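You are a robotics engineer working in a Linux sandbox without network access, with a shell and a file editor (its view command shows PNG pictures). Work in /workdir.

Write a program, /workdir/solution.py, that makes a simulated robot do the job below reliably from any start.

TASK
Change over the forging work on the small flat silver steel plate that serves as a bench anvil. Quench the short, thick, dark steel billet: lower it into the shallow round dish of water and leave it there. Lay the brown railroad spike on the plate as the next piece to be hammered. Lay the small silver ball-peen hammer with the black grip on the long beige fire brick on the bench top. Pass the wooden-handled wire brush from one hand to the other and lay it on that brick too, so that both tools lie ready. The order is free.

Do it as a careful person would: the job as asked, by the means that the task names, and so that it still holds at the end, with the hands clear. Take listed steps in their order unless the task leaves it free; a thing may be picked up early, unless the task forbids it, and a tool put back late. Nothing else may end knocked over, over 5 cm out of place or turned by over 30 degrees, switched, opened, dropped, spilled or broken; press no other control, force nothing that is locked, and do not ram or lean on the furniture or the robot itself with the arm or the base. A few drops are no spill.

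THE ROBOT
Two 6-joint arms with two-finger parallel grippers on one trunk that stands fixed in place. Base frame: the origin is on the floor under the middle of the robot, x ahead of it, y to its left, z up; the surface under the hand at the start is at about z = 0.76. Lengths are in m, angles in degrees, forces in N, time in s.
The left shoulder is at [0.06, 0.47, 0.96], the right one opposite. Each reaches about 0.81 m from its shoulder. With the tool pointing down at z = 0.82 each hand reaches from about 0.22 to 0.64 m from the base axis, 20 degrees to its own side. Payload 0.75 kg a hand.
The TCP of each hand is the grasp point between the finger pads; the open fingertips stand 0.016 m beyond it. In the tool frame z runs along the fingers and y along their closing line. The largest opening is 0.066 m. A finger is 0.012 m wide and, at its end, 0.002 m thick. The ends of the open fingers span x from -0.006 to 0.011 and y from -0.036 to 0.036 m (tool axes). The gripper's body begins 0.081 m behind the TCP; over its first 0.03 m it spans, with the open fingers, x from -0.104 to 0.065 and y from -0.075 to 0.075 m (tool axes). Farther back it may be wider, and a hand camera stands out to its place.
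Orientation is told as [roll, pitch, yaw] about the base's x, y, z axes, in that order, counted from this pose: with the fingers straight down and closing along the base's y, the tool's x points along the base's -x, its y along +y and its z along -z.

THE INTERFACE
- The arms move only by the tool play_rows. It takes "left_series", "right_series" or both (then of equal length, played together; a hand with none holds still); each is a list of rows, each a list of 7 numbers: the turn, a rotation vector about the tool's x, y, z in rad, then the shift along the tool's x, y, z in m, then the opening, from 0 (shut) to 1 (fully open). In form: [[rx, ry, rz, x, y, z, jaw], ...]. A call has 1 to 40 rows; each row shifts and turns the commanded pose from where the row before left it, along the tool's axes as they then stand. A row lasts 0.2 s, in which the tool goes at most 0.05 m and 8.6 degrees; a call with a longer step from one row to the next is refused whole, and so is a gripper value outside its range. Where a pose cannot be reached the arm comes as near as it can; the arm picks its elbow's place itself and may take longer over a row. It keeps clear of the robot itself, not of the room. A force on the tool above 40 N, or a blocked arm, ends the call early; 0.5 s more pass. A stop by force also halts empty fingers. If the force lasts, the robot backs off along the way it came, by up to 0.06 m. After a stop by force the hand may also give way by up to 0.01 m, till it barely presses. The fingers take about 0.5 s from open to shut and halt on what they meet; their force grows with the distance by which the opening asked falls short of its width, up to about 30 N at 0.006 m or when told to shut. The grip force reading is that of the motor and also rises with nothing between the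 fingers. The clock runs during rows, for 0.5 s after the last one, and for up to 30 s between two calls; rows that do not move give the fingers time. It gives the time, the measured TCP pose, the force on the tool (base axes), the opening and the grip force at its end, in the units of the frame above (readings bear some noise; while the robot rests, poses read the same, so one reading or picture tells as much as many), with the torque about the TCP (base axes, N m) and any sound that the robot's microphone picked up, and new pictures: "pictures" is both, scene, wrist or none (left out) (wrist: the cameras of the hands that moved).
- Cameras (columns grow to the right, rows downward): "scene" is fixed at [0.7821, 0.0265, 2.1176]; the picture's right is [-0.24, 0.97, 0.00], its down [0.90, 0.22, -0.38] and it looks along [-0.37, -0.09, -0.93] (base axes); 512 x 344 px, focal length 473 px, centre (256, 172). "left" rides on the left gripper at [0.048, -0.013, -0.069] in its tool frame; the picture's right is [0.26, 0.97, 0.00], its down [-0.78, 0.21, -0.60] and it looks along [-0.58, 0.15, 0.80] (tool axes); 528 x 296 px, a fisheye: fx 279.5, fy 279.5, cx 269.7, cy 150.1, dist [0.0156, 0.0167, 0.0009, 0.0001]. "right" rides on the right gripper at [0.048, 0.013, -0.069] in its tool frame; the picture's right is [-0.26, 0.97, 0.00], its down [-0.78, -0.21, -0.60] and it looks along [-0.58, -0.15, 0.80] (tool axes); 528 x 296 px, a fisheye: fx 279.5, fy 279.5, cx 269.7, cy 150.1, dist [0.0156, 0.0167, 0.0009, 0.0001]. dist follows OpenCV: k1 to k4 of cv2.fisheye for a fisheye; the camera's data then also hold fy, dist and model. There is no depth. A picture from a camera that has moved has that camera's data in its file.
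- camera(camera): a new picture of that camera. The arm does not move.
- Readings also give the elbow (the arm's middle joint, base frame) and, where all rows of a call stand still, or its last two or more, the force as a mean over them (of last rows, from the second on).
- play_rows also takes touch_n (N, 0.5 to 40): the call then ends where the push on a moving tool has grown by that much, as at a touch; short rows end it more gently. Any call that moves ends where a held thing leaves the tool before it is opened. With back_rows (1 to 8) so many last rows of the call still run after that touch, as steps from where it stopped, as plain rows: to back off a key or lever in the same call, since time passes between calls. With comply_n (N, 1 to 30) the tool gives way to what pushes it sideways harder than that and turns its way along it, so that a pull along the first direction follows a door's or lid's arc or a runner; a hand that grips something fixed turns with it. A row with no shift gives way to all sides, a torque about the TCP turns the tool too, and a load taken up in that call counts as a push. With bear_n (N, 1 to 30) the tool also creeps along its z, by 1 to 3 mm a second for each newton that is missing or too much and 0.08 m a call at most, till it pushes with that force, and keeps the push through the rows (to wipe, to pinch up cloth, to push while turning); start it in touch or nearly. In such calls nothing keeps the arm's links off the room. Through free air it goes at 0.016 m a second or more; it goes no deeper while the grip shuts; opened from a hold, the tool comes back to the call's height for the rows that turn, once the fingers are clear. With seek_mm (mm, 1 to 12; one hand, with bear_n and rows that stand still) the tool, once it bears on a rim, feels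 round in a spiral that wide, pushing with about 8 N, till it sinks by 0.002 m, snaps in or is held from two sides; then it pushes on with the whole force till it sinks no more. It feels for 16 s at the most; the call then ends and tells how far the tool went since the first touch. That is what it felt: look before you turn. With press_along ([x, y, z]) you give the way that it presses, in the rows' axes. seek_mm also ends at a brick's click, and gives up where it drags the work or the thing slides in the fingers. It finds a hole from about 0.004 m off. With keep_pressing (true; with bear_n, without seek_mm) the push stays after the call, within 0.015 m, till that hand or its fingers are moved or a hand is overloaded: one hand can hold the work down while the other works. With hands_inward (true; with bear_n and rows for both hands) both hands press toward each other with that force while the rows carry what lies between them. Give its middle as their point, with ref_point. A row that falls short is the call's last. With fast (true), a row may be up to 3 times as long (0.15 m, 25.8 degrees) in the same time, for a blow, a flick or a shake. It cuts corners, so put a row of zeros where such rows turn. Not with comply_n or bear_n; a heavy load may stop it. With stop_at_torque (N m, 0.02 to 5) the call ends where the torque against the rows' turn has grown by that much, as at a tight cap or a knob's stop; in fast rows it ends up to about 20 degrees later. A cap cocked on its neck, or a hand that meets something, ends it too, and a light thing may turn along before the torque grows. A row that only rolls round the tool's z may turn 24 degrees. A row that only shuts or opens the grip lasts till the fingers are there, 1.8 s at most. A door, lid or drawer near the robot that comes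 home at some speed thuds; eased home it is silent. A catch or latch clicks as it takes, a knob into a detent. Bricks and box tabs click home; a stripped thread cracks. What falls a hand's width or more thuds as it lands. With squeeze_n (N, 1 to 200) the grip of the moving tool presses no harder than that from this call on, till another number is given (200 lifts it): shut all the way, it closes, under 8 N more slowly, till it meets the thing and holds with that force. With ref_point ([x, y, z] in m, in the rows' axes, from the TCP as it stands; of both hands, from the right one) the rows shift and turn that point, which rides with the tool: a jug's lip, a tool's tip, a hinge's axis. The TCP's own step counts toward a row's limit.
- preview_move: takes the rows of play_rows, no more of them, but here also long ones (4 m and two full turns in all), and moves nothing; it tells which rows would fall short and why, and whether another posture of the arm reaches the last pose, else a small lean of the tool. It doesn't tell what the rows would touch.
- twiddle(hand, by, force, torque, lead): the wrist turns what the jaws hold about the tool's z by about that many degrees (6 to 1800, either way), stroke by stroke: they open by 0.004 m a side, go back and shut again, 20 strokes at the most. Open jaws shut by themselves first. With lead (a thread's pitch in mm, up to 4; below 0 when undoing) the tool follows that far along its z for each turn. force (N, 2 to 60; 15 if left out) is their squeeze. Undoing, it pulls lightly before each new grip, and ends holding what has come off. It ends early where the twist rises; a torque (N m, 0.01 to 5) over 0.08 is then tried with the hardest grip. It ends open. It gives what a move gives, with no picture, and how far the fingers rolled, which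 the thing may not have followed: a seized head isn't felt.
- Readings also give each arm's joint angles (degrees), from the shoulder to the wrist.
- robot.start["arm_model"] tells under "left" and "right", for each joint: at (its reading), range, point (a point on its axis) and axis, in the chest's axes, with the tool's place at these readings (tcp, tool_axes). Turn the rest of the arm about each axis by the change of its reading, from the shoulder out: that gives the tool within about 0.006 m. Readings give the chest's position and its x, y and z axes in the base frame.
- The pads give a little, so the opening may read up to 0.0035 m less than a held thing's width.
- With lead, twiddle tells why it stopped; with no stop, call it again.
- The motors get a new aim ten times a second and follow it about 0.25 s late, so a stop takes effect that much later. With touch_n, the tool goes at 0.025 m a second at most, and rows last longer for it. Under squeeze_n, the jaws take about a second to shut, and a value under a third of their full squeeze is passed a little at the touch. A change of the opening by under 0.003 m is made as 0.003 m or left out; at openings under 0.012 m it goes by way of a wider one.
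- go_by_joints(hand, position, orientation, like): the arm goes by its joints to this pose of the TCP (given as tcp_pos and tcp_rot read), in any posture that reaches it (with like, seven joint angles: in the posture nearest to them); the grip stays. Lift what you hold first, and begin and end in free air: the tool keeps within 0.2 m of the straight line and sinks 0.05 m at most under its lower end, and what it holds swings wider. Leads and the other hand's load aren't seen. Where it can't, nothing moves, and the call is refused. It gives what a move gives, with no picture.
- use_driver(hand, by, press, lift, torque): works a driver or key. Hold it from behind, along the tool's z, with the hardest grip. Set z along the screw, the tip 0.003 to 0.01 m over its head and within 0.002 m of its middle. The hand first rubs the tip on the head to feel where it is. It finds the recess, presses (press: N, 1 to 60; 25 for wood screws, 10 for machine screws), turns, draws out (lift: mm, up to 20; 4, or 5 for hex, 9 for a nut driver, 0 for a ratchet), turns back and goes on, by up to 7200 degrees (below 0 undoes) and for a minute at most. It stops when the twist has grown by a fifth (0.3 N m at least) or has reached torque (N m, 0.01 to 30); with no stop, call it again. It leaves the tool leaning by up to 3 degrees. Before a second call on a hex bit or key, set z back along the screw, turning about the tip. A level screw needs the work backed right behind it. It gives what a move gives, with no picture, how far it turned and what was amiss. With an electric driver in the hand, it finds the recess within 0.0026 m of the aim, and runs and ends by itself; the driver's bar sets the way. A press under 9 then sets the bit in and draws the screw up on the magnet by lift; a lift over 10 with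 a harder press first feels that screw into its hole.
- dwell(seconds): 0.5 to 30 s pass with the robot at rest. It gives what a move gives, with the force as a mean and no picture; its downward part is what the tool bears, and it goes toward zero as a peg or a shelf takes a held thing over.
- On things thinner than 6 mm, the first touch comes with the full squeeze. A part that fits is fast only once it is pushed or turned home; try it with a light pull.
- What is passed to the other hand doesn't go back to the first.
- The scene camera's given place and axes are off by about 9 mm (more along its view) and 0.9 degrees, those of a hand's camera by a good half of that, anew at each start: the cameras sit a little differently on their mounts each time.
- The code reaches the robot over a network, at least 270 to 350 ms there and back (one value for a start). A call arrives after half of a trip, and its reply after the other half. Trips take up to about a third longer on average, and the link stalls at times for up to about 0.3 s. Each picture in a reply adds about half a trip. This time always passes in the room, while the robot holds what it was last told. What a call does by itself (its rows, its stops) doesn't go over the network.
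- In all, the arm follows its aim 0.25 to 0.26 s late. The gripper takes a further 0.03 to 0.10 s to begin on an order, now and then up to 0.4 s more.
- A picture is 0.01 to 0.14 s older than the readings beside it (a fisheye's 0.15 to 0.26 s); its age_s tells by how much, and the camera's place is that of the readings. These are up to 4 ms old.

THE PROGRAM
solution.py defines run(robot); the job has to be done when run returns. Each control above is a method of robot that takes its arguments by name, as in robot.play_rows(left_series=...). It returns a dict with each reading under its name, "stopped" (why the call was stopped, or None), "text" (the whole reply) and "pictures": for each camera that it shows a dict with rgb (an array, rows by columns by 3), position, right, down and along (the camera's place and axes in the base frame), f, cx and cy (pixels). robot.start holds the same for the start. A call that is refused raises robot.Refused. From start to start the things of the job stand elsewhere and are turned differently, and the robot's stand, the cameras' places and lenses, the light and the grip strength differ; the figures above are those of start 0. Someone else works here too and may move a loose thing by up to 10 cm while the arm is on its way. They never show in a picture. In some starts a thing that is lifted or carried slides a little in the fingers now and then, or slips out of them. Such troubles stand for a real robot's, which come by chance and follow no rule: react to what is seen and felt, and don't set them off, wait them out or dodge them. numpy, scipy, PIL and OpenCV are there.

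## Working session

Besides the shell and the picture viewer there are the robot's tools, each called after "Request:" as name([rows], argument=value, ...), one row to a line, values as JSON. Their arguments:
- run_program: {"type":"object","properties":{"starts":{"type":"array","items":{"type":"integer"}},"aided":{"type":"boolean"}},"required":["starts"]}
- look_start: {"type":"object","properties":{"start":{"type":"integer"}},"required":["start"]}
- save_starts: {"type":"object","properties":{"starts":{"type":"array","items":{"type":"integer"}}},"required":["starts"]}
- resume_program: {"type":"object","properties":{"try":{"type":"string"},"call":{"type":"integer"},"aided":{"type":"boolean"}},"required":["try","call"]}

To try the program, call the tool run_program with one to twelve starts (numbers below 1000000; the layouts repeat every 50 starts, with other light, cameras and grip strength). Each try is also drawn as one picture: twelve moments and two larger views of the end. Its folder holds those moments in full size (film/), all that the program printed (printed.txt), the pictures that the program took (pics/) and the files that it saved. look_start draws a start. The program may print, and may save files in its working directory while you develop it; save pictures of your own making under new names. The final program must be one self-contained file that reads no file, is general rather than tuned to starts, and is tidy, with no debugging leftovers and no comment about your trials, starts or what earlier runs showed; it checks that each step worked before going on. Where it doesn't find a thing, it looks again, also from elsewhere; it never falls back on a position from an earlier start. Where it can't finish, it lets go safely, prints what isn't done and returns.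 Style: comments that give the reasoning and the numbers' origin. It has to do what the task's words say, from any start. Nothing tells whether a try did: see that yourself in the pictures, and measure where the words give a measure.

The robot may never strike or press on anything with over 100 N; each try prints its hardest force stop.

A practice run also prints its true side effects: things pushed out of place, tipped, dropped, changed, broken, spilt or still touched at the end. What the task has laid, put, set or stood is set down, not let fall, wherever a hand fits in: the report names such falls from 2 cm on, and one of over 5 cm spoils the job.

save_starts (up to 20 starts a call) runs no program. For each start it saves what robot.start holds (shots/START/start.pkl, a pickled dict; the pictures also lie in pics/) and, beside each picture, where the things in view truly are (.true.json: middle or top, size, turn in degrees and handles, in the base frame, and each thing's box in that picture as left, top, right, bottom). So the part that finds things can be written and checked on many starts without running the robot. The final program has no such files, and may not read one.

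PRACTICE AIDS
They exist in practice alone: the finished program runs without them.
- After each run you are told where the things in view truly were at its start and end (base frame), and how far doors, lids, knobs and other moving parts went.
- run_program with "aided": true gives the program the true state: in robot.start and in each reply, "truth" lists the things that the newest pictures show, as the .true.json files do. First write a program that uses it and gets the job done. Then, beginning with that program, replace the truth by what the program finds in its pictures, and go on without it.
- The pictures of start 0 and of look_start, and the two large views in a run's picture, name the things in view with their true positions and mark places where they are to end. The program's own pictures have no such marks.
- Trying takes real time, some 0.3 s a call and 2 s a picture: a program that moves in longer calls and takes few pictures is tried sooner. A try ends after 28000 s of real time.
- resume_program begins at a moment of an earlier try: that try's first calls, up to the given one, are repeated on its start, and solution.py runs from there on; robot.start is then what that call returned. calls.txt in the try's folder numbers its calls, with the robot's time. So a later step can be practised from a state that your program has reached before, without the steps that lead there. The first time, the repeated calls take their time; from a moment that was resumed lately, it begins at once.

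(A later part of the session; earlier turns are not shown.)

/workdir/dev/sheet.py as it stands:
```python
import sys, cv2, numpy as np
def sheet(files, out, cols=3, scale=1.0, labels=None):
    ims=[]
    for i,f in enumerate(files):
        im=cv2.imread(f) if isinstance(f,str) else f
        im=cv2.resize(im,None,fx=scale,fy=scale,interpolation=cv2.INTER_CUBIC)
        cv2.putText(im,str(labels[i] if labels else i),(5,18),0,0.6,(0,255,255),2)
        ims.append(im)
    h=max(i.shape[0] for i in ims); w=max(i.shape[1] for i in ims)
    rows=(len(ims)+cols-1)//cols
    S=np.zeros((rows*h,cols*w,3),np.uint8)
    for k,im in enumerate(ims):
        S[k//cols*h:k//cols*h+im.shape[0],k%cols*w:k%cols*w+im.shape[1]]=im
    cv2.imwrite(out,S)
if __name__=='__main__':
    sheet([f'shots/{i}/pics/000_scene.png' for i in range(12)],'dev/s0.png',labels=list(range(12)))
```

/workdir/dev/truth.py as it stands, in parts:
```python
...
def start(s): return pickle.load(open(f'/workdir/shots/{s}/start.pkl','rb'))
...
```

```bash
cd /workdir; cat > dev/base0.py <<'E'
import numpy as np, cv2, pickle, time
from scipy.spatial.transform import Rotation as Rot
R0=np.diag([-1.,1,-1])
def rpy(r,p,y): return Rot.from_euler('xyz',[r,p,y],degrees=True).as_matrix()@R0
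def to_rpy(R): return Rot.from_matrix(R@R0).as_euler('xyz',degrees=True)
class Rig:
    def __init__(s,robot):
        s.robot=robot; s.last=robot.start; s.log=[('start',robot.start)]
        s.cmd={h:s.pose(h) for h in('left','right')}; s.jaw={'left':1.,'right':1.}
    def pose(s,h): return np.array(s.last[h+'_tcp_pos']),rpy(*s.last[h+'_tcp_rot'])
    def rows(s,h,p,R,n,jaw):
        p0,Ra=s.cmd[h]; rv=Rot.from_matrix(Ra.T@R).as_rotvec()/n; out=[]
        for i in range(n):
            out.append([*map(float,rv),*map(float,Ra.T@(p-p0)/n),jaw]); Ra=Ra@Rot.from_rotvec(rv).as_matrix()
        return out
    def move(s,tg,step=0.03,ang=6,hold=2,tag='',**kw):
        n=1
        for h,(p,R) in tg.items():
            p0,Ra=s.cmd[h]
            n=max(n,int(np.ceil(np.linalg.norm(np.array(p)-p0)/step)),int(np.ceil(np.degrees(Rot.from_matrix(Ra.T@R).magnitude())/ang)))
        a={h+'_series':s.rows(h,np.array(p),R,n,s.jaw[h])+[[0]*6+[s.jaw[h]]]*hold for h,(p,R) in tg.items()}
        s.last=s.robot.play_rows(**a,**kw); s.log.append((tag,s.last))
        for h,(p,R) in tg.items():
            s.cmd[h]=(np.array(p),R); q,Q=s.pose(h)
            print(tag,h,'t',s.last['t'],'cmd',np.round(p,4),np.round(to_rpy(R),1),'err',np.round((q-p)*1000,1),np.round(Rot.from_matrix(Q@R.T).as_rotvec(degrees=True),1),'F',s.last[h+'_wrist_force'],'w',s.last[h+'_grip_width'],s.last[h+'_grasp_force'],s.last['stopped'])
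        return s.last
    def save(s): pickle.dump(s.log,open('log.pkl','wb'))
E
cat dev/base0.py > solution.py; cat >> solution.py <<'E'
def run(robot):
    g=Rig(robot)
    T={t['name']:t for t in robot.start['truth']} if isinstance(robot.start['truth'],list) else None
    print(type(robot.start['truth']), robot.start['truth'])
    try:
        for i in range(3):
            g.move({h:g.cmd[h] for h in g.cmd},tag='zero')
        print(g.last['text'])
        g.move({'left':([0.3,0.45,1.05],rpy(0,0,0)),'right':([0.25,-0.55,1.05],rpy(0,0,0))},tag='park',pictures='both')
        print(g.last['text'])
        for i in range(2):
            g.move({h:g.cmd[h] for h in g.cmd},tag='zero')
        g.move({'left':([0.2,0.18,0.95],rpy(0,0,0)),'right':([0.22,-0.38,0.92],rpy(0,0,0))},tag='a',pictures='wrist')
        g.move({'left':([0.24,0.22,0.86],rpy(0,0,0)),'right':([0.26,-0.33,0.85],rpy(0,0,0))},tag='b',pictures='wrist')
        g.move({'left':([0.3,0.18,0.9],rpy(0,20,0)),'right':([0.32,-0.36,0.9],rpy(0,20,0))},tag='c',pictures='wrist')
        g.move({'left':([0.37,0.1,0.87],rpy(0,0,0)),'right':([0.42,-0.33,0.95],rpy(0,0,0))},tag='d',pictures='wrist')
        g.move({'left':([0.41,0.1,0.85],rpy(0,20,0)),'right':([0.29,-0.1,0.84],rpy(0,0,0))},tag='e',pictures='wrist')
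        g.move({'left':([0.33,0.18,0.86],rpy(0,-30,180-90)),'right':([0.39,-0.08,0.84],rpy(0,0,0))},tag='f',pictures='wrist')
    finally:
        g.save()
E
```

```text
(no output)
```

Request:
run_program(starts=[0], aided=true)

```text
start 0: the program ran to its end; ended at 31 s after 12 calls; force stops 0; side effects: none; picture: runs/003_start0/film.png
truly, at the start (base frame, m): steel billet middle [0.42, -0.08, 0.779], turned -90.0 degrees; flux dish middle [0.414, 0.101, 0.781], turned 93.0 degrees; railroad spike middle [0.337, -0.101, 0.768], turned -90.0 degrees; steel plate middle [0.42, -0.08, 0.764], turned -90.0 degrees; ball-peen hammer middle [0.31, -0.394, 0.77], turned -90.0 degrees; large fire brick middle [0.5, -0.327, 0.792], turned -124.0 degrees; wire brush middle [0.293, 0.181, 0.78], turned 96.0 degrees; left bench drawer middle [0.378, 0.36, 0.644], slid to 0.0 (shut 0.0, open 0.33); pipe wrench middle [0.728, 0.065, 0.773], turned -90.0 degrees
truly, at the end (base frame, m): steel billet middle [0.42, -0.08, 0.779], turned -90.0 degrees; flux dish middle [0.414, 0.101, 0.781], turned 93.0 degrees; railroad spike middle [0.337, -0.101, 0.768], turned -90.0 degrees; steel plate middle [0.42, -0.08, 0.764], turned -90.0 degrees; ball-peen hammer middle [0.31, -0.394, 0.77], turned -90.0 degrees; large fire brick middle [0.5, -0.327, 0.792], turned -124.0 degrees; wire brush middle [0.293, 0.181, 0.78], turned 96.0 degrees; pipe wrench middle [0.728, 0.065, 0.773], turned -90.0 degrees; wrench jaw middle [0.738, -0.118, 0.777], slid to -0.0 (shut -0.012, open 0.03); wrench nut middle [0.753, -0.065, 0.777], turned to -0.0 degrees (shut -1080.0, open 2700.0); oil quench can middle [0.305, 0.575, 0.93], turned -80.0 degrees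; box jaw tongs middle [0.821, -0.067, 0.77], turned -90.0 degrees; box jaw tongs rein middle [0.831, -0.09, 0.768], turned to -0.1 degrees (shut -7.0, open 28.0); hand file middle [0.715, -0.428, 0.769], turned -91.0 degrees
truly, parts that move: left bench drawer slides from 0 (shut) to 330 (open) mm: 0 at the start, 0 to 0 on the way, 0 at the end; gas cock turns from 0 (shut) to 90 (open) degrees: -0 at the start, -0 to -0 on the way, -0 at the end; igniter button slides from 0 (shut) to 8 (open) mm: -0 at the start, -0 to -0 on the way, -0 at the end; forge door turns from 0 (shut) to 100 (open) degrees: 0 at the start, 0 to 0 on the way, 0 at the end; right bench drawer slides from 0 (shut) to 330 (open) mm: 0 at the start, 0 to 0 on the way, 0 at the end; wrench jaw slides from -12 (shut) to 30 (open) mm: -0 at the start, -0 to -0 on the way, -0 at the end; wrench nut turns from -1080 (shut) to 2700 (open) degrees: -0 at the start, -0 to -0 on the way, -0 at the end; box jaw tongs rein turns from -7 (shut) to 28 (open) degrees: -0.1 at the start, -0.1 to -0.1 on the way, -0.1 at the end
9, -0.1, -0.1]
right_wrist_force: [-0.9, 2.3, 0.7]
right_mean force: [-0.07, 0.9, 1.76]
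right_ft_torque: [0.12, 0.43, 0.01]
right_grip_width: 0.066
right_grasp_force: 0.1
right_joint angles: [-23.2, -29.2, 0.0, 119.7, 0.9, 89.8, -23.2]
right_elbow: [-0.027, -0.433, 1.2511]
left joints allow a turn about the tool's z of: [180.0, -170.0]
right joints allow a turn about the tool's z of: [190.0, -150.0]
chest position: [-0.0001, 0.0001, 0.9599]
chest axes: [[1.0, 0.0, 0.0], [0.0, 1.0, 0.0], [0.0, 0.0, 1.0]]
zero left t 10.0 cmd [0.3  0.45 1.05] [0. 0. 0.] err [ 1.  -0.1 -2.2] [-0.6  0.3  0.2] F [10.2, -2.2, 3.5] w 0.066 0.0 None
zero right t 10.0 cmd [ 0.25 -0.55  1.05] [0. 0. 0.] err [-0.7  2.  -1.5] [ 0.9 -0.1 -0.1] F [-2.0, 2.1, 1.0] w 0.066 0.0 None
zero left t 11.4 cmd [0.3  0.45 1.05] [0. 0. 0.] err [ 0.6 -0.2 -2.4] [-0.6  0.3  0.2] F [9.4, -2.0, 1.6] w 0.066 0.0 None
zero right t 11.4 cmd [ 0.25 -0.55  1.05] [0. 0. 0.] err [-0.6  1.9 -1.5] [ 0.9 -0.1 -0.1] F [-1.3, 2.3, 0.7] w 0.066 0.1 None
a left t 14.9 cmd [0.2  0.18 0.95] [0. 0. 0.] err [0.2 3.3 1.3] [ 0.1 -0.2  0.2] F [-5.5, 12.9, -2.6] w 0.066 0.0 None
a right t 14.9 cmd [ 0.22 -0.38  0.92] [0. 0. 0.] err [1.4 1.  4.9] [ 0.6 -0.7 -0.1] F [1.7, -0.6, 6.8] w 0.066 0.1 None
b left t 17.3 cmd [0.24 0.22 0.86] [0. 0. 0.] err [ 2.2 -4.7  5.4] [-0.7 -0.7  0.2] F [0.7, -3.9, 6.5] w 0.066 0.0 None
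b right t 17.3 cmd [ 0.26 -0.33  0.85] [0. 0. 0.] err [-1.8 -2.5  3.9] [ 0.2 -0.1 -0.1] F [-6.3, -5.7, 2.3] w 0.066 0.0 None
c left t 19.7 cmd [0.3  0.18 0.9 ] [ 0. 20.  0.] err [-1.4  1.7  2.9] [-0.5 -0.5 -0.1] F [-12.6, 11.0, -1.1] w 0.066 0.0 None
c right t 19.7 cmd [ 0.32 -0.36  0.9 ] [ 0. 20.  0.] err [0.3 0.3 1.9] [ 0.4 -0.4 -0. ] F [-11.4, -3.5, -1.8] w 0.066 0.1 None
d left t 22.1 cmd [0.37 0.1  0.87] [0. 0. 0.] err [-2.4  3.9  2.6] [-0.1  0.2  0.3] F [-11.4, 14.4, 0.5] w 0.066 0.0 None
d right t 22.1 cmd [ 0.42 -0.33  0.95] [0. 0. 0.] err [-2.1  0.3  1.6] [ 0.7  0.4 -0.2] F [-12.3, -5.6, -0.4] w 0.066 0.1 None
e left t 25.6 cmd [0.41 0.1  0.85] [ 0. 20.  0.] err [0.1 0.7 3.5] [-0.4 -0.3 -0.1] F [-22.3, 18.6, -0.7] w 0.066 0.1 None
e right t 25.6 cmd [ 0.29 -0.1   0.84] [0. 0. 0.] err [ 1.  -4.5  3.5] [-0.1 -0.1 -0.2] F [-6.4, -11.7, 3.0] w 0.066 0.0 None
f left t 30.6 cmd [0.33 0.18 0.86] [ -0. -30.  90.] err [ 0.8 -0.1 -5.5] [ 0.1  0.1 -0. ] F [10.6, -12.5, -3.8] w 0.066 0.2 None
f right t 30.6 cmd [ 0.39 -0.08  0.84] [0. 0. 0.] err [0.6 1.7 2.3] [ 0.2 -0.2 -0.1] F [-13.0, -13.6, -0.3] w 0.066 0.0 None
```

```bash
cd /workdir; ls -R runs/003_start0 | head -70; cat runs/003_start0/calls.txt | cut -c1-200; head -c 5000 runs/003_start0/printed.txt | cut -c1-700
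```

```text
runs/003_start0:
calls.txt
film
film.png
log.pkl
pics
printed.txt
solution.py

runs/003_start0/film:
00_0s.png
01_0s.png
02_8s.png
03_8s.png
04_15s.png
05_15s.png
06_22s.png
07_22s.png
08_31s.png
09_31s.png
10_31s.png
11_31s.png

runs/003_start0/pics:
000_left.json
000_left.png
000_right.json
000_right.png
000_scene.json
000_scene.png
004_left.json
004_left.png
004_right.json
004_right.png
004_scene.json
004_scene.png
007_left.json
007_left.png
007_right.json
007_right.png
009_left.json
009_left.png
009_right.json
009_right.png
010_left.json
010_left.png
010_right.json
010_right.png
011_left.json
011_left.png
011_right.json
011_right.png
013_left.json
013_left.png
013_right.json
013_right.png
014_left.json
014_left.png
014_right.json
014_right.png
1 1.3 s play_rows
2 2.7 s play_rows
3 4.2 s play_rows
4 8.0 s play_rows
5 10.0 s play_rows
6 11.4 s play_rows
7 14.9 s play_rows
8 17.3 s play_rows
9 19.7 s play_rows
10 22.1 s play_rows
11 25.6 s play_rows
12 30.6 s play_rows
<class 'list'> [{'name': 'steel billet', 'centre': [0.42, -0.08, 0.779], 'size': [0.09, 0.028, 0.022], 'yaw': -90.0, 'tilt': 0, 'foot_top_z': [0.768, 0.79]}, {'name': 'flux dish', 'centre': [0.414, 0.101, 0.781], 'size': [0.136, 0.133, 0.041], 'yaw': 93.0, 'tilt': 0, 'foot_top_z': [0.76, 0.801]}, {'name': 'railroad spike', 'centre': [0.337, -0.101, 0.768], 'size': [0.162, 0.038, 0.016], 'yaw': -90.0, 'tilt': 0, 'foot_top_z': [0.76, 0.776]}, {'name': 'steel plate', 'centre': [0.42, -0.08, 0.764], 'size': [0.11, 0.07, 0.008], 'yaw': -90.0, 'tilt': 0, 'foot_top_z': [0.76, 0.768]}, {'name': 'ball-peen hammer', 'centre': [0.31, -0.394, 0.77], 'size': [0.251, 0.021, 0.095], 'yaw': -90.0, 'tilt': 9
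zero left t 1.3 cmd [0.3363 0.1097 0.9862] [ 0.7  0.5 -0.1] err [0. 0. 0.] [0. 0. 0.] F [-2.3, 1.7, -0.7] w 0.066 0.0 None
zero right t 1.3 cmd [ 0.3077 -0.1753  1.0606] [-0.4  0.4  0. ] err [0.2 0.  0. ] [-0.1 -0.1  0. ] F [0.2, 0.0, -1.3] w 0.066 0.1 None
zero left t 2.7 cmd [0.3363 0.1097 0.9862] [ 0.7  0.5 -0.1] err [-0.1  0.   0.1] [0. 0. 0.] F [-1.7, 1.7, -0.6] w 0.066 0.1 None
zero right t 2.7 cmd [ 0.3077 -0.1753  1.0606] [-0.4  0.4  0. ] err [0.2 0.  0. ] [-0.1 -0.1  0. ] F [-0.5, -2.0, 0.2] w 0.066 0.0 None
zero left t 4.2 cmd [0.3363 0.1097 0.9862] [ 0.7  0.5 -0.1] err [-0.1  0.   0.1] [0. 0. 0.] F [-1.2, 2.3, -1.7] w 0.066 0.1 None
zero right t 4.2 cmd [ 0.3077 -0.1753  1.0606] [-0.4  0.4  0. ] err [0.1 0.1 0.1] [-0.1 -0.1  0. ] F [0.2, -1.2, -0.2] w 0.066 0.0 None
t: 4.2
left_tcp_pos: [0.3362, 0.1097, 0.9863]
left_tcp_rot: [0.7, 0.5, -0.1]
left_wrist_force: [-1.2, 2.3, -1.7]
left_mean force: [-0.91, 2.11, -1.44]
left_ft_torque: [-0.18, -0.07, -0.03]
left_grip_width: 0.066
left_grasp_force: 0.1
left_joint angles: [52.5, 20.1, 0.0, 76.6, 0.0, 84.2, 52.4]
left_elbow: [0.1571, 0.3439, 1.2209]
right_tcp_pos: [0.3078, -0.1752, 1.0607]
right_tcp_rot: [-0.5, 0.3, 0.0]
right_wrist_force: [0.2, -1.2, -0.2]
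right_mean force: [0.13, -0.7, -0.22]
right_ft_torque: [0.05, 0.11, 0.0]
right_grip_width: 0.066
right_grasp_force: 0.0
right_joint angles: [50.0, 5.3, 0.0, 83.3, -0.1, 92.0, 49.9]
right_elbow: [0.116, -0.4031, 1.2529]
left joints allow a turn about the tool's z of: [220.0, -120.0]
right joints allow a turn about the tool's z of: [120.0, -220.0]
chest position: [-0.0001, 0.0001, 0.9599]
chest axes: [[1.0, 0.0, 0.0], [0.0, 1.0, 0.0], [0.0, 0.0, 1.0]]
park left t 8.0 cmd [0.3  0.45 1.05] [0. 0. 0.] err [ 1.4 -0.5 -1.9] [-0.6  0.3  0.2] F [11.9, -2.1, 3.6] w 0.066 0.0 None
park right t 8.0 cmd [ 0.25 -0.55  1.05] [0. 0. 0.] err [-0.7  2.1 -1.5] [ 0.9 -0.1 -0.1] F [-0.9, 2.3, 0.7] w 0.066 0.1 None
t: 8.0
left_tcp_pos: [0.3014, 0.4495, 1.0481]
left_tcp_rot: [-0.6, 0.3, 0.2]
left_wrist_force: [11.9, -2.1, 3.6]
left_mean force: [11.93, -1.78, 4.3]
left_ft_torque: [0.03, -0.31, 0.03]
left_grip_width: 0.066
left_grasp_force: 0.0
left_joint angles: [4.4, -21.9, 0.0, 114.4, 0.6, 87.8, 4.5]
left_elbow: [0.0029, 0.4739, 1.2611]
right_tcp_pos: [0.2493, -0.5479, 1.0485]
right_tcp_rot: [0.9, -0.1, -0.1]
right_wrist_force: [-0.9, 2.3, 0.7]
right_mean force: [-0.07, 0.9, 1.76]
right_ft_torque: [0.12, 0.43, 0.01]
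right_grip_width: 0.066
right_grasp_force: 0.1
right_joint angles: [-23.2, -29.2, 0.0, 119.7, 0.9, 89.8, -23.2]
right_elbow: [-0.027, -0.433, 1.2511]
left joints allow a turn about the tool's z of: [180.0, -170.0]
right joints allow a turn about the tool's z of: [190.0, -150.0]
chest position: [-0.0001, 0.0001, 0.9599]
chest axes: [[1.0, 0.0, 0.0], [0.0, 1.0, 0.0], [0.0, 0.0, 1.0]]
zero left t 10.0 cmd [0.3  0.45 1.05] [0. 0. 0.] err [ 1.  -0.1 -2.2] [-0.6  0.3  0.2] F [10.2, -2.2, 3.5] w 0.066 0.0 None
zero right t 10.0 cmd [ 0.25 -0.55  1.05] [0. 0. 0.] err [-0.7  2.  -1.5] [ 0.9 -0.1 -0.1] F [-2.0, 2.1, 1.0] w 0.066 0.0 None
zero left t 11.4 cmd [0.3  0.45 1.05] [0. 0. 0.] err [ 0.6 -0.2 -2.4] [-0.6  0.3  0.2] F [9.4, -2.0, 1.6] w 0.066 0.0 None
zero right t 11.4 cmd [ 0.25 -0.55  1.05] [0. 0. 0.] err [-0.6  1.9 -1.5] [ 0.9 -0.1 -0.1] F [-1.3, 2.3, 0.7] w 0.066 0.1 None
a left t 14.9 cmd [0.2  0.18 0.95] [0. 0. 0.] err [0.2 3.3 1.3] [ 0.1 -0.2  0.2] F [-5.5, 12.9, -2.6] w 0.066 0.0 None
a right t 14.9 cmd [ 0.22 -0.38  0.92] [0. 0. 0.] err [1.4 1.  4.9] [ 0.6 -0.7 -0.1] F [1.7, -0.6, 6.8] w
```

View /workdir/runs/003_start0/film.png

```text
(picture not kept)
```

```bash
cd /workdir; python3 - <<'E'
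import sys; sys.path.insert(0,'dev')
from sheet import sheet
d='runs/003_start0/pics/'
ks=['007','009','010','011','013','014']
sheet([d+k+'_left.png' for k in ks]+[d+k+'_right.png' for k in ks],'dev/a.png',cols=3)
E
```

```text
(no output)
```

View /workdir/dev/a.png

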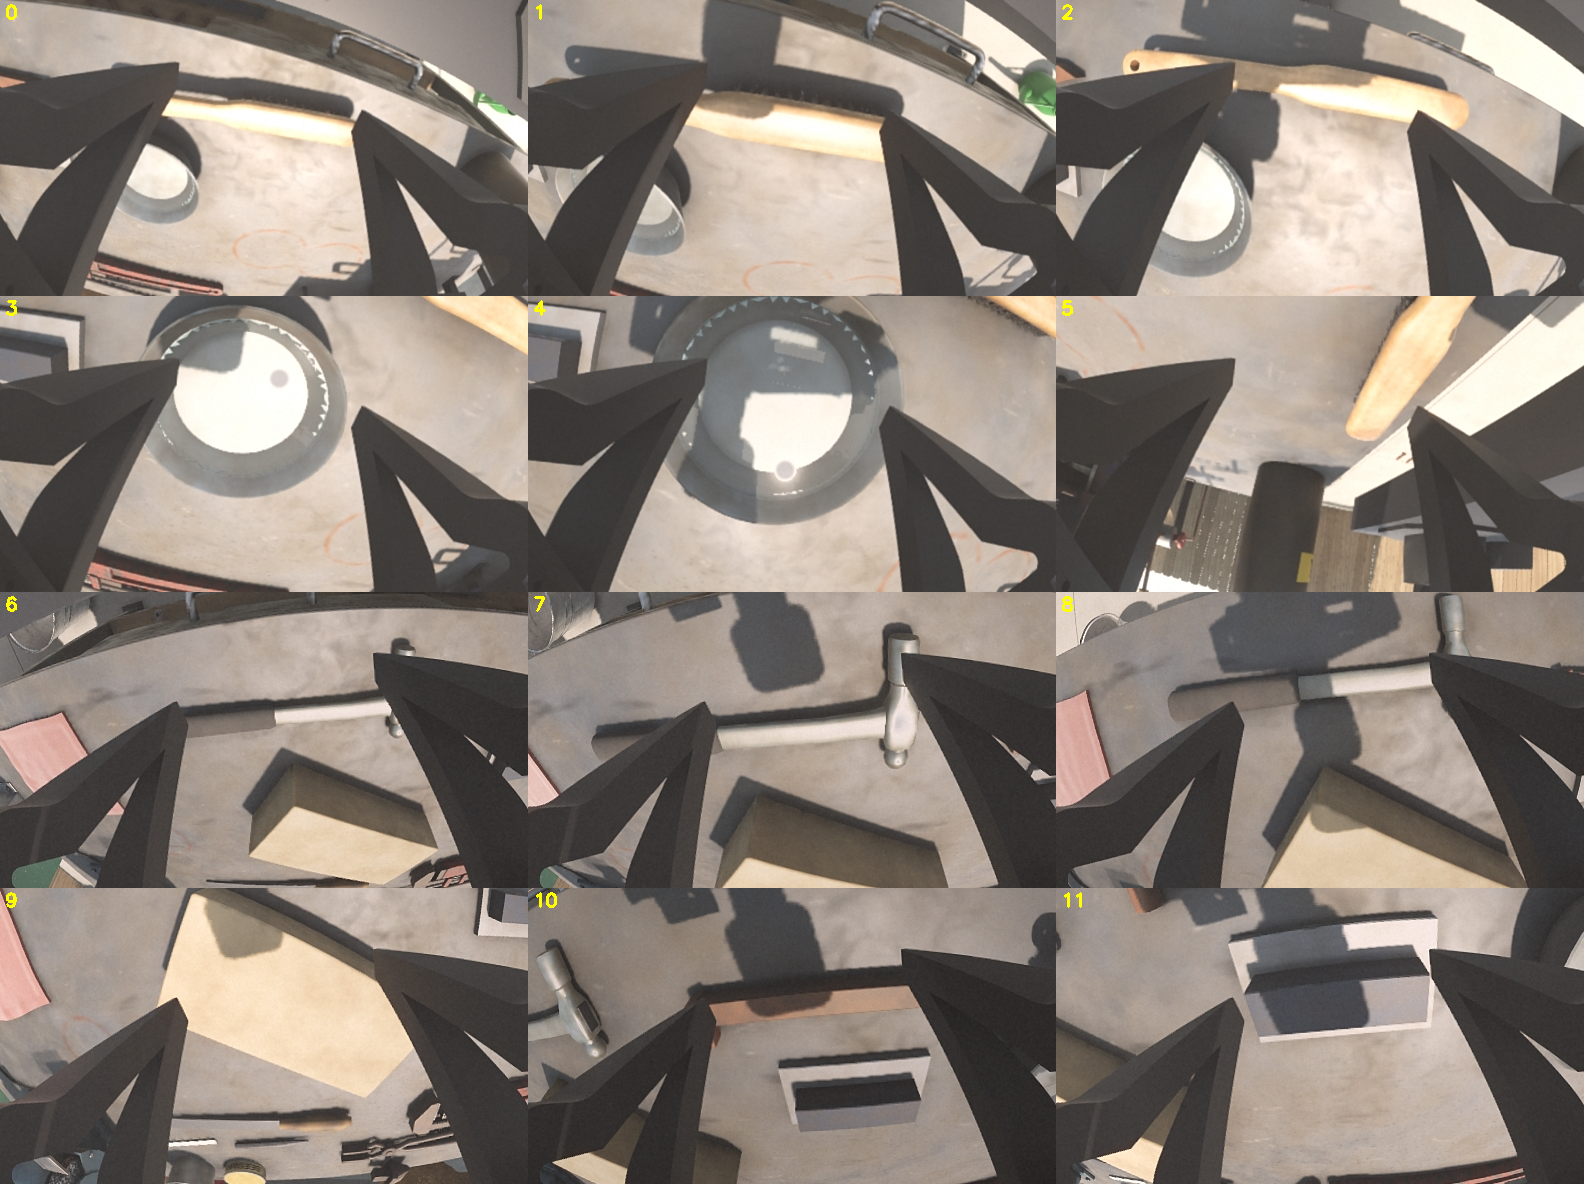

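```bash
cd /workdir; cat > dev/geo.py <<'E'
import numpy as np
from scipy.spatial.transform import Rotation as Rot
def cam_of(p):
    return np.array(p['position'],float), Rot.from_matrix(np.array([p['right'],p['down'],p['along']],float).T).as_matrix()
def proj(p,C,R,X):
    q=(np.asarray(X)-C)@R
    if 'dist' in p:
        r=np.hypot(q[...,0],q[...,1])+1e-12; th=np.arctan2(r,q[...,2]); k=p['dist']; t2=th*th
        d=th*(1+t2*(k[0]+t2*(k[1]+t2*(k[2]+t2*k[3]))))/r
        return np.stack([p['cx']+p['f']*q[...,0]*d,p['cy']+p['fy']*q[...,1]*d],-1)
    return np.stack([p['cx']+p['f']*q[...,0]/q[...,2],p['cy']+p['f']*q[...,1]/q[...,2]],-1)
def ray(p,R,uv):
    uv=np.asarray(uv,float); a=(uv[...,0]-p['cx'])/p['f']; b=(uv[...,1]-p['cy'])/p.get('fy',p['f'])
    if 'dist' in p:
        d=np.hypot(a,b)+1e-12; th=d.copy(); k=p['dist']
        for _ in range(8):
            t2=th*th; th=d/(1+t2*(k[0]+t2*(k[1]+t2*(k[2]+t2*k[3]))))
        v=np.stack([a/d*np.sin(th),b/d*np.sin(th),np.cos(th)],-1)
    else: v=np.stack([a,b,np.ones_like(a)],-1)
    return v@R.T
E
cat > dev/fitbox.py <<'E'
import sys; sys.path.insert(0,'/workdir/dev')
from geo import *; from truth import *
from scipy.optimize import least_squares
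import itertools
np.set_printoptions(precision=1,suppress=True,linewidth=200)
def corners(t):
    s=np.array(t['size']); 
    if t['name'].startswith('ball'): s=s[[0,2,1]]
    return np.array(list(itertools.product([-.5,.5],repeat=3)))*s@Rot.from_euler('z',t['yaw'],degrees=True).as_matrix().T+t['centre']
for s in range(16):
    S=start(s); line=f'{s:2d}'
    for c in ('scene','left','right'):
        p=S['pictures'][c]; C,R=cam_of(p)
        th=[t for t in json.load(open(f'/workdir/shots/{s}/pics/000_{c}.true.json'))['things'] if 'box' in t and t['name'] in ('steel billet','steel plate','railroad spike','large fire brick','wire brush','ball-peen hammer')]
        def res(x):
            Rr=Rot.from_rotvec(x[:3],degrees=True).as_matrix()@R; o=[]
            for t in th:
                uv=proj(p,C+x[3:6]/1000,Rr,corners(t)); b=np.r_[uv.min(0),uv.max(0)]; tb=np.array(t['box'])
                ok=(tb>0)&(tb<[512,296,512,296]); o+=list((b-tb)*ok)
            return np.r_[o,x[3:6]/30]
        r=least_squares(res,np.zeros(6),loss='soft_l1'); 
        line+=f' | {c} n{len(th)} rot{r.x[:3]} pos{r.x[3:]} rms {np.sqrt(np.mean(r.fun**2)):.1f}'
    print(line)
E
python3 dev/fitbox.py; python3 - <<'E'
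import pickle
L=pickle.load(open('/workdir/runs/003_start0/log.pkl','rb'))
print(L[7][0],L[7][1].keys()); print(L[7][1]['truth'][:2]); print({k:v for k,v in L[7][1]['pictures']['left'].items() if k!='rgb'})
E
```

```text
 0 | scene n6 rot[-1.6  0.6 -1.3] pos[10.7 34.5 -2.7] rms 3.0 | left n6 rot[ 4.  -8.3  3.3] pos[-36.  -10.   -5.7] rms 12.3 | right n6 rot[-8.  -0.4  6.6] pos[ 9.8 23.8 -4.4] rms 7.2
 1 | scene n6 rot[-0.9  1.1  0.5] pos[21.3 10.8 42.8] rms 13.7 | left n6 rot[-11.   -1.5  10.8] pos[-43.7  37.2 -10.1] rms 6.4 | right n6 rot[-9.5 -0.8 -3.8] pos[-20.7  53.8  -3. ] rms 8.2
 2 | scene n6 rot[-2.1  0.1 -0.4] pos[ 8.5 49.4 46.4] rms 2.9 | left n6 rot[-3.4 -1.   2.7] pos[ 1.3 29.6 -9.6] rms 8.9 | right n6 rot[-6.8  1.2  3.2] pos[10.3 46.5  7.1] rms 7.3
 3 | scene n6 rot[ 1.1  1.9 -0.5] pos[ 43.3 -24.1  55.6] rms 8.5 | left n6 rot[-4.4  4.   1.8] pos[27.1 35.6 -3.5] rms 8.1 | right n6 rot[-5.2  3.6 -3.7] pos[22.3 38.4  7.7] rms 13.6
 4 | scene n6 rot[-0.2  4.1  0.2] pos[61.9  4.1 25.5] rms 2.6 | left n6 rot[-4.7 -3.  -5.2] pos[ 1.  51.8 -5. ] rms 9.9 | right n6 rot[-1.7  6.3  4.3] pos[41.   1.  25.2] rms 10.4
 5 | scene n6 rot[0.3 5.  1.5] pos[85.1  3.9 53.6] rms 1.8 | left n6 rot[-3.3  3.7  5.6] pos[-9.9 22.8 -7.3] rms 9.6 | right n6 rot[-5.4  6.   1.9] pos[21.5 23.2  7.5] rms 11.7
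 6 | scene n6 rot[-2.2  0.5  0.4] pos[-0.1 21.8 19.6] rms 2.3 | left n6 rot[-13.9   3.    1.7] pos[  3.   65.6 -51.1] rms 7.2 | right n6 rot[-11.3   2.1  -4.5] pos[14.8 77.7 -0.7] rms 5.6
 7 | scene n6 rot[-0.1  0.1  1.1] pos[10.8 10.  13.3] rms 2.3 | left n6 rot[-4.1 -4.6 -5.5] pos[-43.9  23.8  -2.1] rms 6.2 | right n6 rot[-9.2  2.9  1.3] pos[16.1 38.8 -3.1] rms 8.6
 8 | scene n6 rot[ 0.5  0.6 -0.3] pos[15.3  6.3 12.1] rms 3.7 | left n6 rot[  5.3 -16.5   0.3] pos[-100.   -18.1  -25.2] rms 12.2 | right n6 rot[-2.   9.5  1.2] pos[71.1 11.7 24.1] rms 12.6
 9 | scene n6 rot[-0.2  0.9  0.1] pos[12.  11.1 42.5] rms 2.9 | left n6 rot[-5.8 -4.3 -1.1] pos[-36.9   9.8 -36.4] rms 9.1 | right n6 rot[-8.9  4.2 -2.2] pos[33.3 45.5 -3.7] rms 13.2
10 | scene n6 rot[ 1.4 -1.4  1.1] pos[ -7.2 -19.2  16.5] rms 2.0 | left n6 rot[-6.4 -2.3  3.7] pos[-25.8  32.  -15.9] rms 8.4 | right n6 rot[-1.5  4.9  1.9] pos[12.4 20.3 17.2] rms 6.7
11 | scene n6 rot[-0.5  0.2  0.2] pos[11.5 -0.8 31. ] rms 4.9 | left n6 rot[-7.5 -6.4 -6.2] pos[-16.8  49.1 -69.1] rms 5.3 | right n6 rot[-6.7  3.8 -0.8] pos[18.2 40.3  1.5] rms 5.1
12 | scene n6 rot[ 3.3  0.7 -0.4] pos[  9.9 -88.6  26. ] rms 7.2 | left n6 rot[-6.9 -3.1  6.7] pos[-37.4  29.  -12.9] rms 10.1 | right n6 rot[-4.   3.   0.3] pos[29.8 24.  21.6] rms 10.4
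13 | scene n6 rot[ 0.2 -0.8 -0.5] pos[-10.   -5.8   0.6] rms 4.1 | left n6 rot[-5.9 -7.6 -1. ] pos[-47.7  33.8 -11.6] rms 7.7 | right n6 rot[-5.3  1.7 -3.4] pos[10.6 48.1  1.3] rms 10.0
14 | scene n6 rot[-1.9  0.8  0.3] pos[20.1 35.4 29.5] rms 3.4 | left n5 rot[ 9.3 10.1  2.6] pos[ 83.8 -55.7  39.2] rms 8.4 | right n6 rot[-6.7  2.1 -1.5] pos[21.9 43.8 -0.2] rms 4.6
15 | scene n6 rot[-0.4  1.6  0.1] pos[ 24.4 -14.8  32.7] rms 3.6 | left n6 rot[-11.2   6.1   2.1] pos[15.1 53.5 -5.2] rms 9.6 | right n6 rot[-8.9  0.3  2.4] pos[ 2.4 37.9 -0.5] rms 9.1
a dict_keys(['stopped', 'text', 't', 'left_tcp_pos', 'left_tcp_rot', 'left_wrist_force', 'left_mean force', 'left_ft_torque', 'left_grip_width', 'left_grasp_force', 'left_joint angles', 'left_elbow', 'right_tcp_pos', 'right_tcp_rot', 'right_wrist_force', 'right_mean force', 'right_ft_torque', 'right_grip_width', 'right_grasp_force', 'right_joint angles', 'right_elbow', "left joints allow a turn about the tool's z of", "right joints allow a turn about the tool's z of", 'chest position', 'chest axes', 'truth', 'pictures'])
[{'name': 'steel billet', 'centre': [0.42, -0.08, 0.779], 'size': [0.09, 0.028, 0.022], 'yaw': -90.0, 'tilt': 0, 'foot_top_z': [0.768, 0.79]}, {'name': 'flux dish', 'centre': [0.414, 0.101, 0.781], 'size': [0.136, 0.133, 0.041], 'yaw': 93.0, 'tilt': 0, 'foot_top_z': [0.76, 0.801]}]
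{'position': array([0.1537, 0.1696, 1.0209]), 'right': array([-0.2586,  0.966 ,  0.0013]), 'down': array([0.7732, 0.2061, 0.5998]), 'along': array([ 0.5791,  0.1562, -0.8002]), 'f': 279.5, 'cx': 269.7, 'cy': 150.1, 'fy': 279.5, 'dist': array([0.0156, 0.0167, 0.0009, 0.0001]), 'model': 'fisheye', 'age_s': 0.193}
```

```bash
cd /workdir; cat > dev/kin.py <<'E'
class Kin:
    def __init__(s,m,chest):
        k=[i for i,(a,b) in enumerate(m['range']) if b>a]
        s.k=k; s.at=np.array(m['at'])[k]; s.rng=np.array(m['range'])[k]
        s.pt=np.array(m['point'])[k]+chest; s.ax=np.array(m['axis'])[k]; s.ax/=np.linalg.norm(s.ax,axis=1)[:,None]
        s.tcp=np.array(m['tcp'])+chest; s.R=Rot.from_matrix(np.array(m['tool_axes']).T).as_matrix()
    def fk(s,q):
        Rs=Rot.from_rotvec(s.ax*np.radians(q-s.at)[:,None]).as_matrix(); R=np.eye(3); t=np.zeros(3); P=[];A=[]
        for Ri,p,a in zip(Rs,s.pt,s.ax):
            P.append(R@p+t); A.append(R@a); t=t+R@(p-Ri@p); R=R@Ri
        return R@s.tcp+t,R@s.R,np.array(P),np.array(A)
    def ik(s,p,R,q):
        q=np.array(q,float)
        for i in range(40):
            c,Q,P,A=s.fk(q); e=np.r_[p-c,0.3*Rot.from_matrix(R@Q.T).as_rotvec()]
            if np.linalg.norm(e)<2e-4: return q,True
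            J=np.c_[np.cross(A,c-P),0.3*A].T
            d=np.degrees(J.T@np.linalg.solve(J@J.T+1e-4*np.eye(6),e)); q=q+d*min(1,25/np.abs(d).max())
            q=np.clip(q,s.rng[:,0],s.rng[:,1])
        return q,False
def tool(heading,lean=0,side=0):
    # heading: direction (deg) that the camera faces (tool -x); lean: fingers swung toward it
    return Rot.from_euler('z',heading,degrees=True).as_matrix()@rpy(side,-lean,0)
E
cat dev/base0.py dev/kin.py > dev/lib0.py; python3 - <<'E'
import sys; sys.path.insert(0,'/workdir/dev')
from lib0 import *; from truth import *
np.set_printoptions(precision=3,suppress=True,linewidth=200)
S=start(0); K={h:Kin(S['arm_model'][h],np.array(S['chest position'])) for h in('left','right')}
k=K['left']; print(k.pt, np.linalg.norm(np.diff(k.pt,axis=0),axis=1), np.linalg.norm(k.tcp-k.pt[4]))
print(tool(0,20))
L=pickle.load(open('/workdir/runs/003_start0/log.pkl','rb'))
for tag,r in L[4:]:
    for h in K:
        q=np.array(r[h+'_joint angles'])[K[h].k]; p,R,_,_=K[h].fk(q)
        print(tag,h,q,(p-r[h+'_tcp_pos'])*1000,Rot.from_matrix(R@rpy(*r[h+'_tcp_rot']).T).as_rotvec(degrees=True))
for lean in (0,10,20,30,40):
    print(lean,k.ik(np.array([0.42,-0.08,0.785]),tool(-90,lean),k.at))
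E
```

```text
[[0.06  0.47  0.912]
 [0.06  0.47  0.96 ]
 [0.157 0.344 1.221]
 [0.278 0.186 1.198]
 [0.338 0.107 1.186]
 [0.337 0.109 1.081]] [0.048 0.306 0.2   0.1   0.105] 0.19972253252950703
[[-0.94   0.     0.342]
 [ 0.     1.     0.   ]
 [-0.342  0.    -0.94 ]]
park left [  4.4 -21.9 114.4   0.6  87.8   4.5] [-0.245 -0.02  -0.51 ] [ 0.024  0.013 -0.021]
park right [-23.2 -29.2 119.7   0.9  89.8 -23.2] [-0.112  0.336 -0.01 ] [ 0.038 -0.025  0.048]
zero left [  4.3 -21.9 114.4   0.6  87.8   4.4] [ 0.191  0.001 -0.21 ] [ 0.024  0.012 -0.021]
zero right [-23.2 -29.2 119.7   0.9  89.8 -23.2] [-0.112  0.436 -0.01 ] [ 0.038 -0.025  0.048]
zero left [  4.3 -22.  114.5   0.6  87.8   4.4] [ 0.068  0.14  -0.11 ] [ 0.024  0.012 -0.021]
zero right [-23.3 -29.1 119.7   0.9  89.8 -23.2] [-0.206  0.144 -0.368] [ 0.077  0.067 -0.052]
a left [ 64.1  -3.5 115.5  -0.2  68.1  64.3] [-0.357  0.24  -0.52 ] [ 0.08   0.038 -0.017]
a right [ 29.1 -28.1 143.4   0.3  63.8  29.1] [ 0.257  0.193 -0.225] [ 0.072 -0.006 -0.076]
b left [ 54.6   3.5 125.9  -0.2  49.6  54.9] [-0.475 -0.006  0.094] [-0.021 -0.038  0.035]
b right [ 34.6  -6.1 140.7   0.2  45.2  34.5] [0.389 0.256 0.247] [ 0.029 -0.036  0.019]
c left [43.2 18.4 98.3 13.9 77.9 38.3] [-0.007 -0.02  -0.196] [-0.01   0.046  0.048]
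c right [ 18.5   6.3 116.2   6.6  76.2  15.7] [-0.221  0.375  0.325] [-0.043 -0.008  0.101]
d left [49.9 30.2 82.7  0.2 67.2 50.1] [-0.003 -0.061  0.083] [ 0.066 -0.03   0.035]
d right [ 21.    8.1 100.9   0.9  71.2  20.9] [-0.339  0.29  -0.493] [ 0.018  0.041 -0.032]
e left [41.4 48.9 54.7 13.2 91.2 39.8] [ 0.019 -0.046  0.146] [-0.022  0.015  0.034]
e right [57.8 25.  97.9 -0.1 57.1 58. ] [-0.255  0.583  0.405] [ 0.056 -0.025  0.013]
f left [ 55.2  33.5  86.5 -16.6  85.7 150.2] [-0.214  0.393 -0.124] [0.062 0.021 0.082]
f right [49.8 38.8 73.6  0.  67.3 49.8] [ 0.334  0.113 -0.016] [ 0.028 -0.047  0.057]
0 (array([ 56.801,  70.   ,   2.   ,  -0.027,  95.695, -33.256]), False)
10 (array([ 55.069,  69.978,  25.112,   5.702,  76.518, -35.836]), False)
20 (array([ 53.235,  70.   ,  24.899,  12.673,  68.579, -39.831]), False)
30 (array([ 51.356,  61.199,  47.101,  24.002,  50.019, -50.732]), True)
40 (array([ 49.514,  57.611,  58.539,  41.409,  39.073, -67.656]), True)
```

```bash
cd /workdir; cat > dev/arm1.py <<'E'
class Rig2:
    def __init__(s,robot):
        s.robot=robot; s.last=robot.start; s.log=[('start',robot.start)]
        s.K={h:Kin(robot.start['arm_model'][h],np.array(robot.start['chest position'])) for h in('left','right')}
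        s.cmd={h:s.params(h) for h in s.K}; s.jaw={h:s.last[h+'_grip_width']/0.066 for h in s.K}
        s.jaw={h:min(1.,v) for h,v in s.jaw.items()}
    def params(s,h):
        r,p,y=s.last[h+'_tcp_rot']; return np.array([*s.last[h+'_tcp_pos'],y,-p,r])
    def q(s,h): return np.array(s.last[h+'_joint angles'])[s.K[h].k]
    def ok(s,h,P):
        q=s.q(h)
        for a in np.linspace(0,1,5)[1:]:
            Q=s.cmd[h]+(np.array(P)-s.cmd[h])*a; q,ok=s.K[h].ik(Q[:3],tool(*Q[3:]),q)
            if not ok: return False
        return True
    def move(s,tg,step=0.035,ang=7,hold=2,tag='',quiet=False,**kw):
        n=1; tg={h:np.array(P,float) for h,P in tg.items()}
        for h,P in tg.items():
            d=P-s.cmd[h]; n=max(n,int(np.ceil(np.linalg.norm(d[:3])/step)),int(np.ceil(np.linalg.norm(d[3:])/ang)))
        a={}
        for h,P in tg.items():
            W=np.linspace(s.cmd[h],P,n+1); rows=[]
            for A,B in zip(W,W[1:]):
                Ra=tool(*A[3:]); rows.append([*map(float,Rot.from_matrix(Ra.T@tool(*B[3:])).as_rotvec()),*map(float,Ra.T@(B[:3]-A[:3])),float(s.jaw[h])])
            a[h+'_series']=rows+[[0]*6+[float(s.jaw[h])]]*hold
        s.last=s.robot.play_rows(**a,**kw); s.log.append((tag,s.last))
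        for h,P in tg.items():
            s.cmd[h]=P; e=s.params(h)-P; e[3]=(e[3]+180)%360-180
            if not quiet: print(tag,h,'t',s.last['t'],'cmd',np.round(P,3),'err',np.round(e[:3]*1000,1),np.round(e[3:],1),'F',s.last[h+'_wrist_force'],'w',s.last[h+'_grip_width'],s.last[h+'_grasp_force'],s.last['stopped'])
        return s.last
    def save(s): pickle.dump(s.log,open('log.pkl','wb'))
PARK={'left':[0.09,0.22,1.02,-80,0,0],'right':[0.09,-0.22,1.02,80,0,0]}
np.set_printoptions(suppress=True,linewidth=200)
E
cat dev/base0.py dev/kin.py dev/arm1.py > solution.py; cat >> solution.py <<'E'
def run(robot):
    g=Rig2(robot)
    T={t['name']:t for t in robot.start['truth']}
    try:
        g.move(PARK,tag='park',pictures='both')
        plan=[('left','wire brush',0),('left','flux dish',0),('left','steel billet',0),('right','steel billet',0),('right','railroad spike',0),('right','ball-peen hammer',0.06),('right','ball-peen hammer',-0.04),('right','large fire brick',0)]
        prev='left'
        for h,name,off in plan:
            if h!=prev:
                P=g.cmd[prev].copy(); P[2]=1.0; g.move({prev:P},tag='up',quiet=True); g.move({prev:PARK[prev]},tag='park',quiet=True); prev=h
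            c=np.array(T[name]['centre'])+[0,off,0]; sg=-1 if h=='left' else 1
            for hd,lean,dist in [(0,-20,.24),(0,15,.26),(45*sg,0,.2),(90*sg,0,.24),(90*sg,20,.22),(135*sg,0,.2),(-45*sg,0,.22)]:
                R=tool(hd,lean); cam=np.array([0.048,0.013*sg,-0.069]); al=np.array([-.5,-.14*sg,.86]); al/=np.linalg.norm(al)
                p=c-R@(cam+al*(dist+(.08 if 'brick' in name else 0)))
                p[2]=max(p[2],0.875 if lean else 0.85)
                P=np.r_[p,hd,lean,0]
                U=P.copy(); U[2]=max(U[2],0.92)
                if not g.ok(h,U): print('skip',h,name,hd,lean); continue
                if g.cmd[h][2]<0.91: V=g.cmd[h].copy(); V[2]=0.92; g.move({h:V},hold=0,quiet=True)
                g.move({h:U},hold=0,quiet=True); g.move({h:P},tag=name,pictures='wrist',hold=3,quiet=True)
        for h in ('right','left'):
            P=g.cmd[h].copy(); P[2]=1.0; g.move({h:P},tag='up',quiet=True); g.move({h:PARK[h]},tag='park',quiet=True)
        for j in (1,0.75,0.5,0.25,0):
            g.jaw={'left':j,'right':j}; g.move(PARK,tag='jaw',pictures='wrist',hold=4)
    finally:
        g.save()
E
```

```text
(no output)
```

Request:
run_program(starts=[0], aided=true)

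```text
start 0: the program ran to its end; ended at 303 s after 145 calls; force stops 0; side effects: none; picture: runs/004_start0/film.png
truly, at the start (base frame, m): steel billet middle [0.42, -0.08, 0.779], turned -90.0 degrees; flux dish middle [0.414, 0.101, 0.781], turned 93.0 degrees; railroad spike middle [0.337, -0.101, 0.768], turned -90.0 degrees; steel plate middle [0.42, -0.08, 0.764], turned -90.0 degrees; ball-peen hammer middle [0.31, -0.394, 0.77], turned -90.0 degrees; large fire brick middle [0.5, -0.327, 0.792], turned -124.0 degrees; wire brush middle [0.293, 0.181, 0.78], turned 96.0 degrees; left bench drawer middle [0.378, 0.36, 0.644], slid to 0.0 (shut 0.0, open 0.33); pipe wrench middle [0.728, 0.065, 0.773], turned -90.0 degrees
truly, at the end (base frame, m): steel billet middle [0.42, -0.08, 0.779], turned -90.0 degrees; flux dish middle [0.414, 0.101, 0.781], turned 93.0 degrees; railroad spike middle [0.337, -0.101, 0.768], turned -90.0 degrees; steel plate middle [0.42, -0.08, 0.764], turned -90.0 degrees; ball-peen hammer middle [0.31, -0.394, 0.77], turned -90.0 degrees; large fire brick middle [0.5, -0.327, 0.792], turned -124.0 degrees; wire brush middle [0.293, 0.181, 0.78], turned 96.0 degrees; steel lid middle [0.305, 0.575, 1.113], turned -90.0 degrees; oil quench can middle [0.305, 0.575, 0.93], turned -80.0 degrees
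truly, parts that move: left bench drawer slides from 0 (shut) to 330 (open) mm: 0 at the start, 0 to 0 on the way, 0 at the end; igniter button slides from 0 (shut) to 8 (open) mm: -0 at the start, -0 to -0 on the way, -0 at the end; wrench jaw slides from -12 (shut) to 30 (open) mm: -0 at the start, -0 to -0 on the way, -0 at the end; wrench nut turns from -1080 (shut) to 2700 (open) degrees: -0 at the start, -0 to -0 on the way, -0 at the end; right bench drawer slides from 0 (shut) to 330 (open) mm: 0 at the start, 0 to 0 on the way, 0 at the end; box jaw tongs rein turns from -7 (shut) to 28 (open) degrees: -0.1 at the start, -0.1 to -0.1 on the way, -0.1 at the end; grinding wheel turns from 0 (shut) to 360 (open) degrees: 0 at the start, 0 to 0 on the way, 0 at the end
park left t 3.5 cmd [  0.09   0.22   1.02 -80.     0.     0.  ] err [ 0.  -2.6 -1.1] [ 0.4 -0.   0.6] F [2.0, -13.1, 4.2] w 0.066 0.1 None
park right t 3.5 cmd [ 0.09 -0.22  1.02 80.    0.    0.  ] err [ 3.9  0.  -1.9] [-0.3 -0.9 -0.6] F [3.2, 11.2, 4.4] w 0.066 0.2 None
skip left steel billet 0 -20
skip left steel billet 0 15
skip left steel billet -45 0
skip left steel billet -90 0
skip left steel billet -135 0
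skip left steel billet 45 0
jaw left t 293.2 cmd [  0.09   0.22   1.02 -80.     0.     0.  ] err [-0.4  3.1 -4.1] [-0.1  0.2  0.7] F [0.3, 3.4, -6.8] w 0.066 0.1 None
jaw right t 293.2 cmd [ 0.09 -0.22  1.02 80.    0.    0.  ] err [-0.1  1.9 -1.7] [ 0.  -0.3 -0.6] F [2.1, 8.4, -0.2] w 0.066 0.0 None
jaw left t 295.6 cmd [  0.09   0.22   1.02 -80.     0.     0.  ] err [ 0.   3.  -3.4] [-0.1  0.3  0.7] F [0.6, 2.8, -5.4] w 0.0499 0.0 None
jaw right t 295.6 cmd [ 0.09 -0.22  1.02 80.    0.    0.  ] err [-0.2  1.4 -1.7] [ 0.2 -0.3 -0.7] F [3.0, 9.6, -0.8] w 0.0499 0.0 None
jaw left t 298.0 cmd [  0.09   0.22   1.02 -80.     0.     0.  ] err [-0.7  2.6 -2.8] [-0.1  0.3  0.8] F [-0.4, 3.0, -6.6] w 0.0329 0.1 None
jaw right t 298.0 cmd [ 0.09 -0.22  1.02 80.    0.    0.  ] err [-0.1  1.1 -1.7] [ 0.2 -0.4 -0.7] F [1.2, 7.2, -1.1] w 0.0329 0.1 None
jaw left t 300.4 cmd [  0.09   0.22   1.02 -80.     0.     0.  ] err [-0.6  2.3 -2.4] [-0.1  0.4  0.8] F [0.0, 2.2, -2.8] w 0.0161 0.0 None
jaw right t 300.4 cmd [ 0.09 -0.22  1.02 80.    0.    0.  ] err [ 0.   0.9 -1.6] [ 0.2 -0.4 -0.8] F [1.3, 4.1, -2.1] w 0.0161 0.0 None
jaw left t 302.8 cmd [  0.09   0.22   1.02 -80.     0.     0.  ] err [-0.7  2.1 -2.1] [-0.1  0.4  0.8] F [0.9, -0.7, -1.4] w 0.0 23.8 None
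jaw right t 302.8 cmd [ 0.09 -0.22  1.02 80.    0.    0.  ] err [ 0.   0.9 -1.5] [ 0.3 -0.3 -0.8] F [0.7, 3.7, -2.1] w 0.0 23.3 None
```

```bash
cd /workdir; python3 - <<'E'
import sys,pickle,cv2; sys.path.insert(0,'dev')
from sheet import sheet
L=pickle.load(open('runs/004_start0/log.pkl','rb'))
ims=[];lab=[]
for i,(tag,r) in enumerate(L):
    for c,p in (r.get('pictures') or {}).items():
        if tag in('wire brush','railroad spike'): ims.append(p['rgb'][...,::-1].copy()); lab.append(f'{i}')
sheet(ims[:7]+ims[7:12],'dev/a.png',cols=3,labels=lab)
print([(i,t) for i,(t,r) in enumerate(L) if r.get('pictures')])
E
```

```text
[(0, 'start'), (1, 'park'), (3, 'wire brush'), (5, 'wire brush'), (8, 'wire brush'), (11, 'wire brush'), (13, 'wire brush'), (16, 'wire brush'), (19, 'wire brush'), (22, 'flux dish'), (24, 'flux dish'), (27, 'flux dish'), (30, 'flux dish'), (32, 'flux dish'), (35, 'flux dish'), (38, 'flux dish'), (41, 'steel billet'), (45, 'steel billet'), (47, 'steel billet'), (50, 'steel billet'), (53, 'steel billet'), (55, 'steel billet'), (58, 'steel billet'), (61, 'steel billet'), (64, 'railroad spike'), (66, 'railroad spike'), (69, 'railroad spike'), (72, 'railroad spike'), (75, 'railroad spike'), (78, 'railroad spike'), (81, 'railroad spike'), (84, 'ball-peen hammer'), (86, 'ball-peen hammer'), (89, 'ball-peen hammer'), (92, 'ball-peen hammer'), (95, 'ball-peen hammer'), (98, 'ball-peen hammer'), (101, 'ball-peen hammer'), (104, 'ball-peen hammer'), (106, 'ball-peen hammer'), (109, 'ball-peen hammer'), (112, 'ball-peen hammer'), (115, 'ball-peen hammer'), (118, 'ball-peen hammer'), (121, 'ball-peen hammer'), (124, 'large fire brick'), (126, 'large fire brick'), (128, 'large fire brick'), (130, 'large fire brick'), (132, 'large fire brick'), (134, 'large fire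 brick'), (136, 'large fire brick'), (141, 'jaw'), (142, 'jaw'), (143, 'jaw'), (144, 'jaw'), (145, 'jaw')]
```

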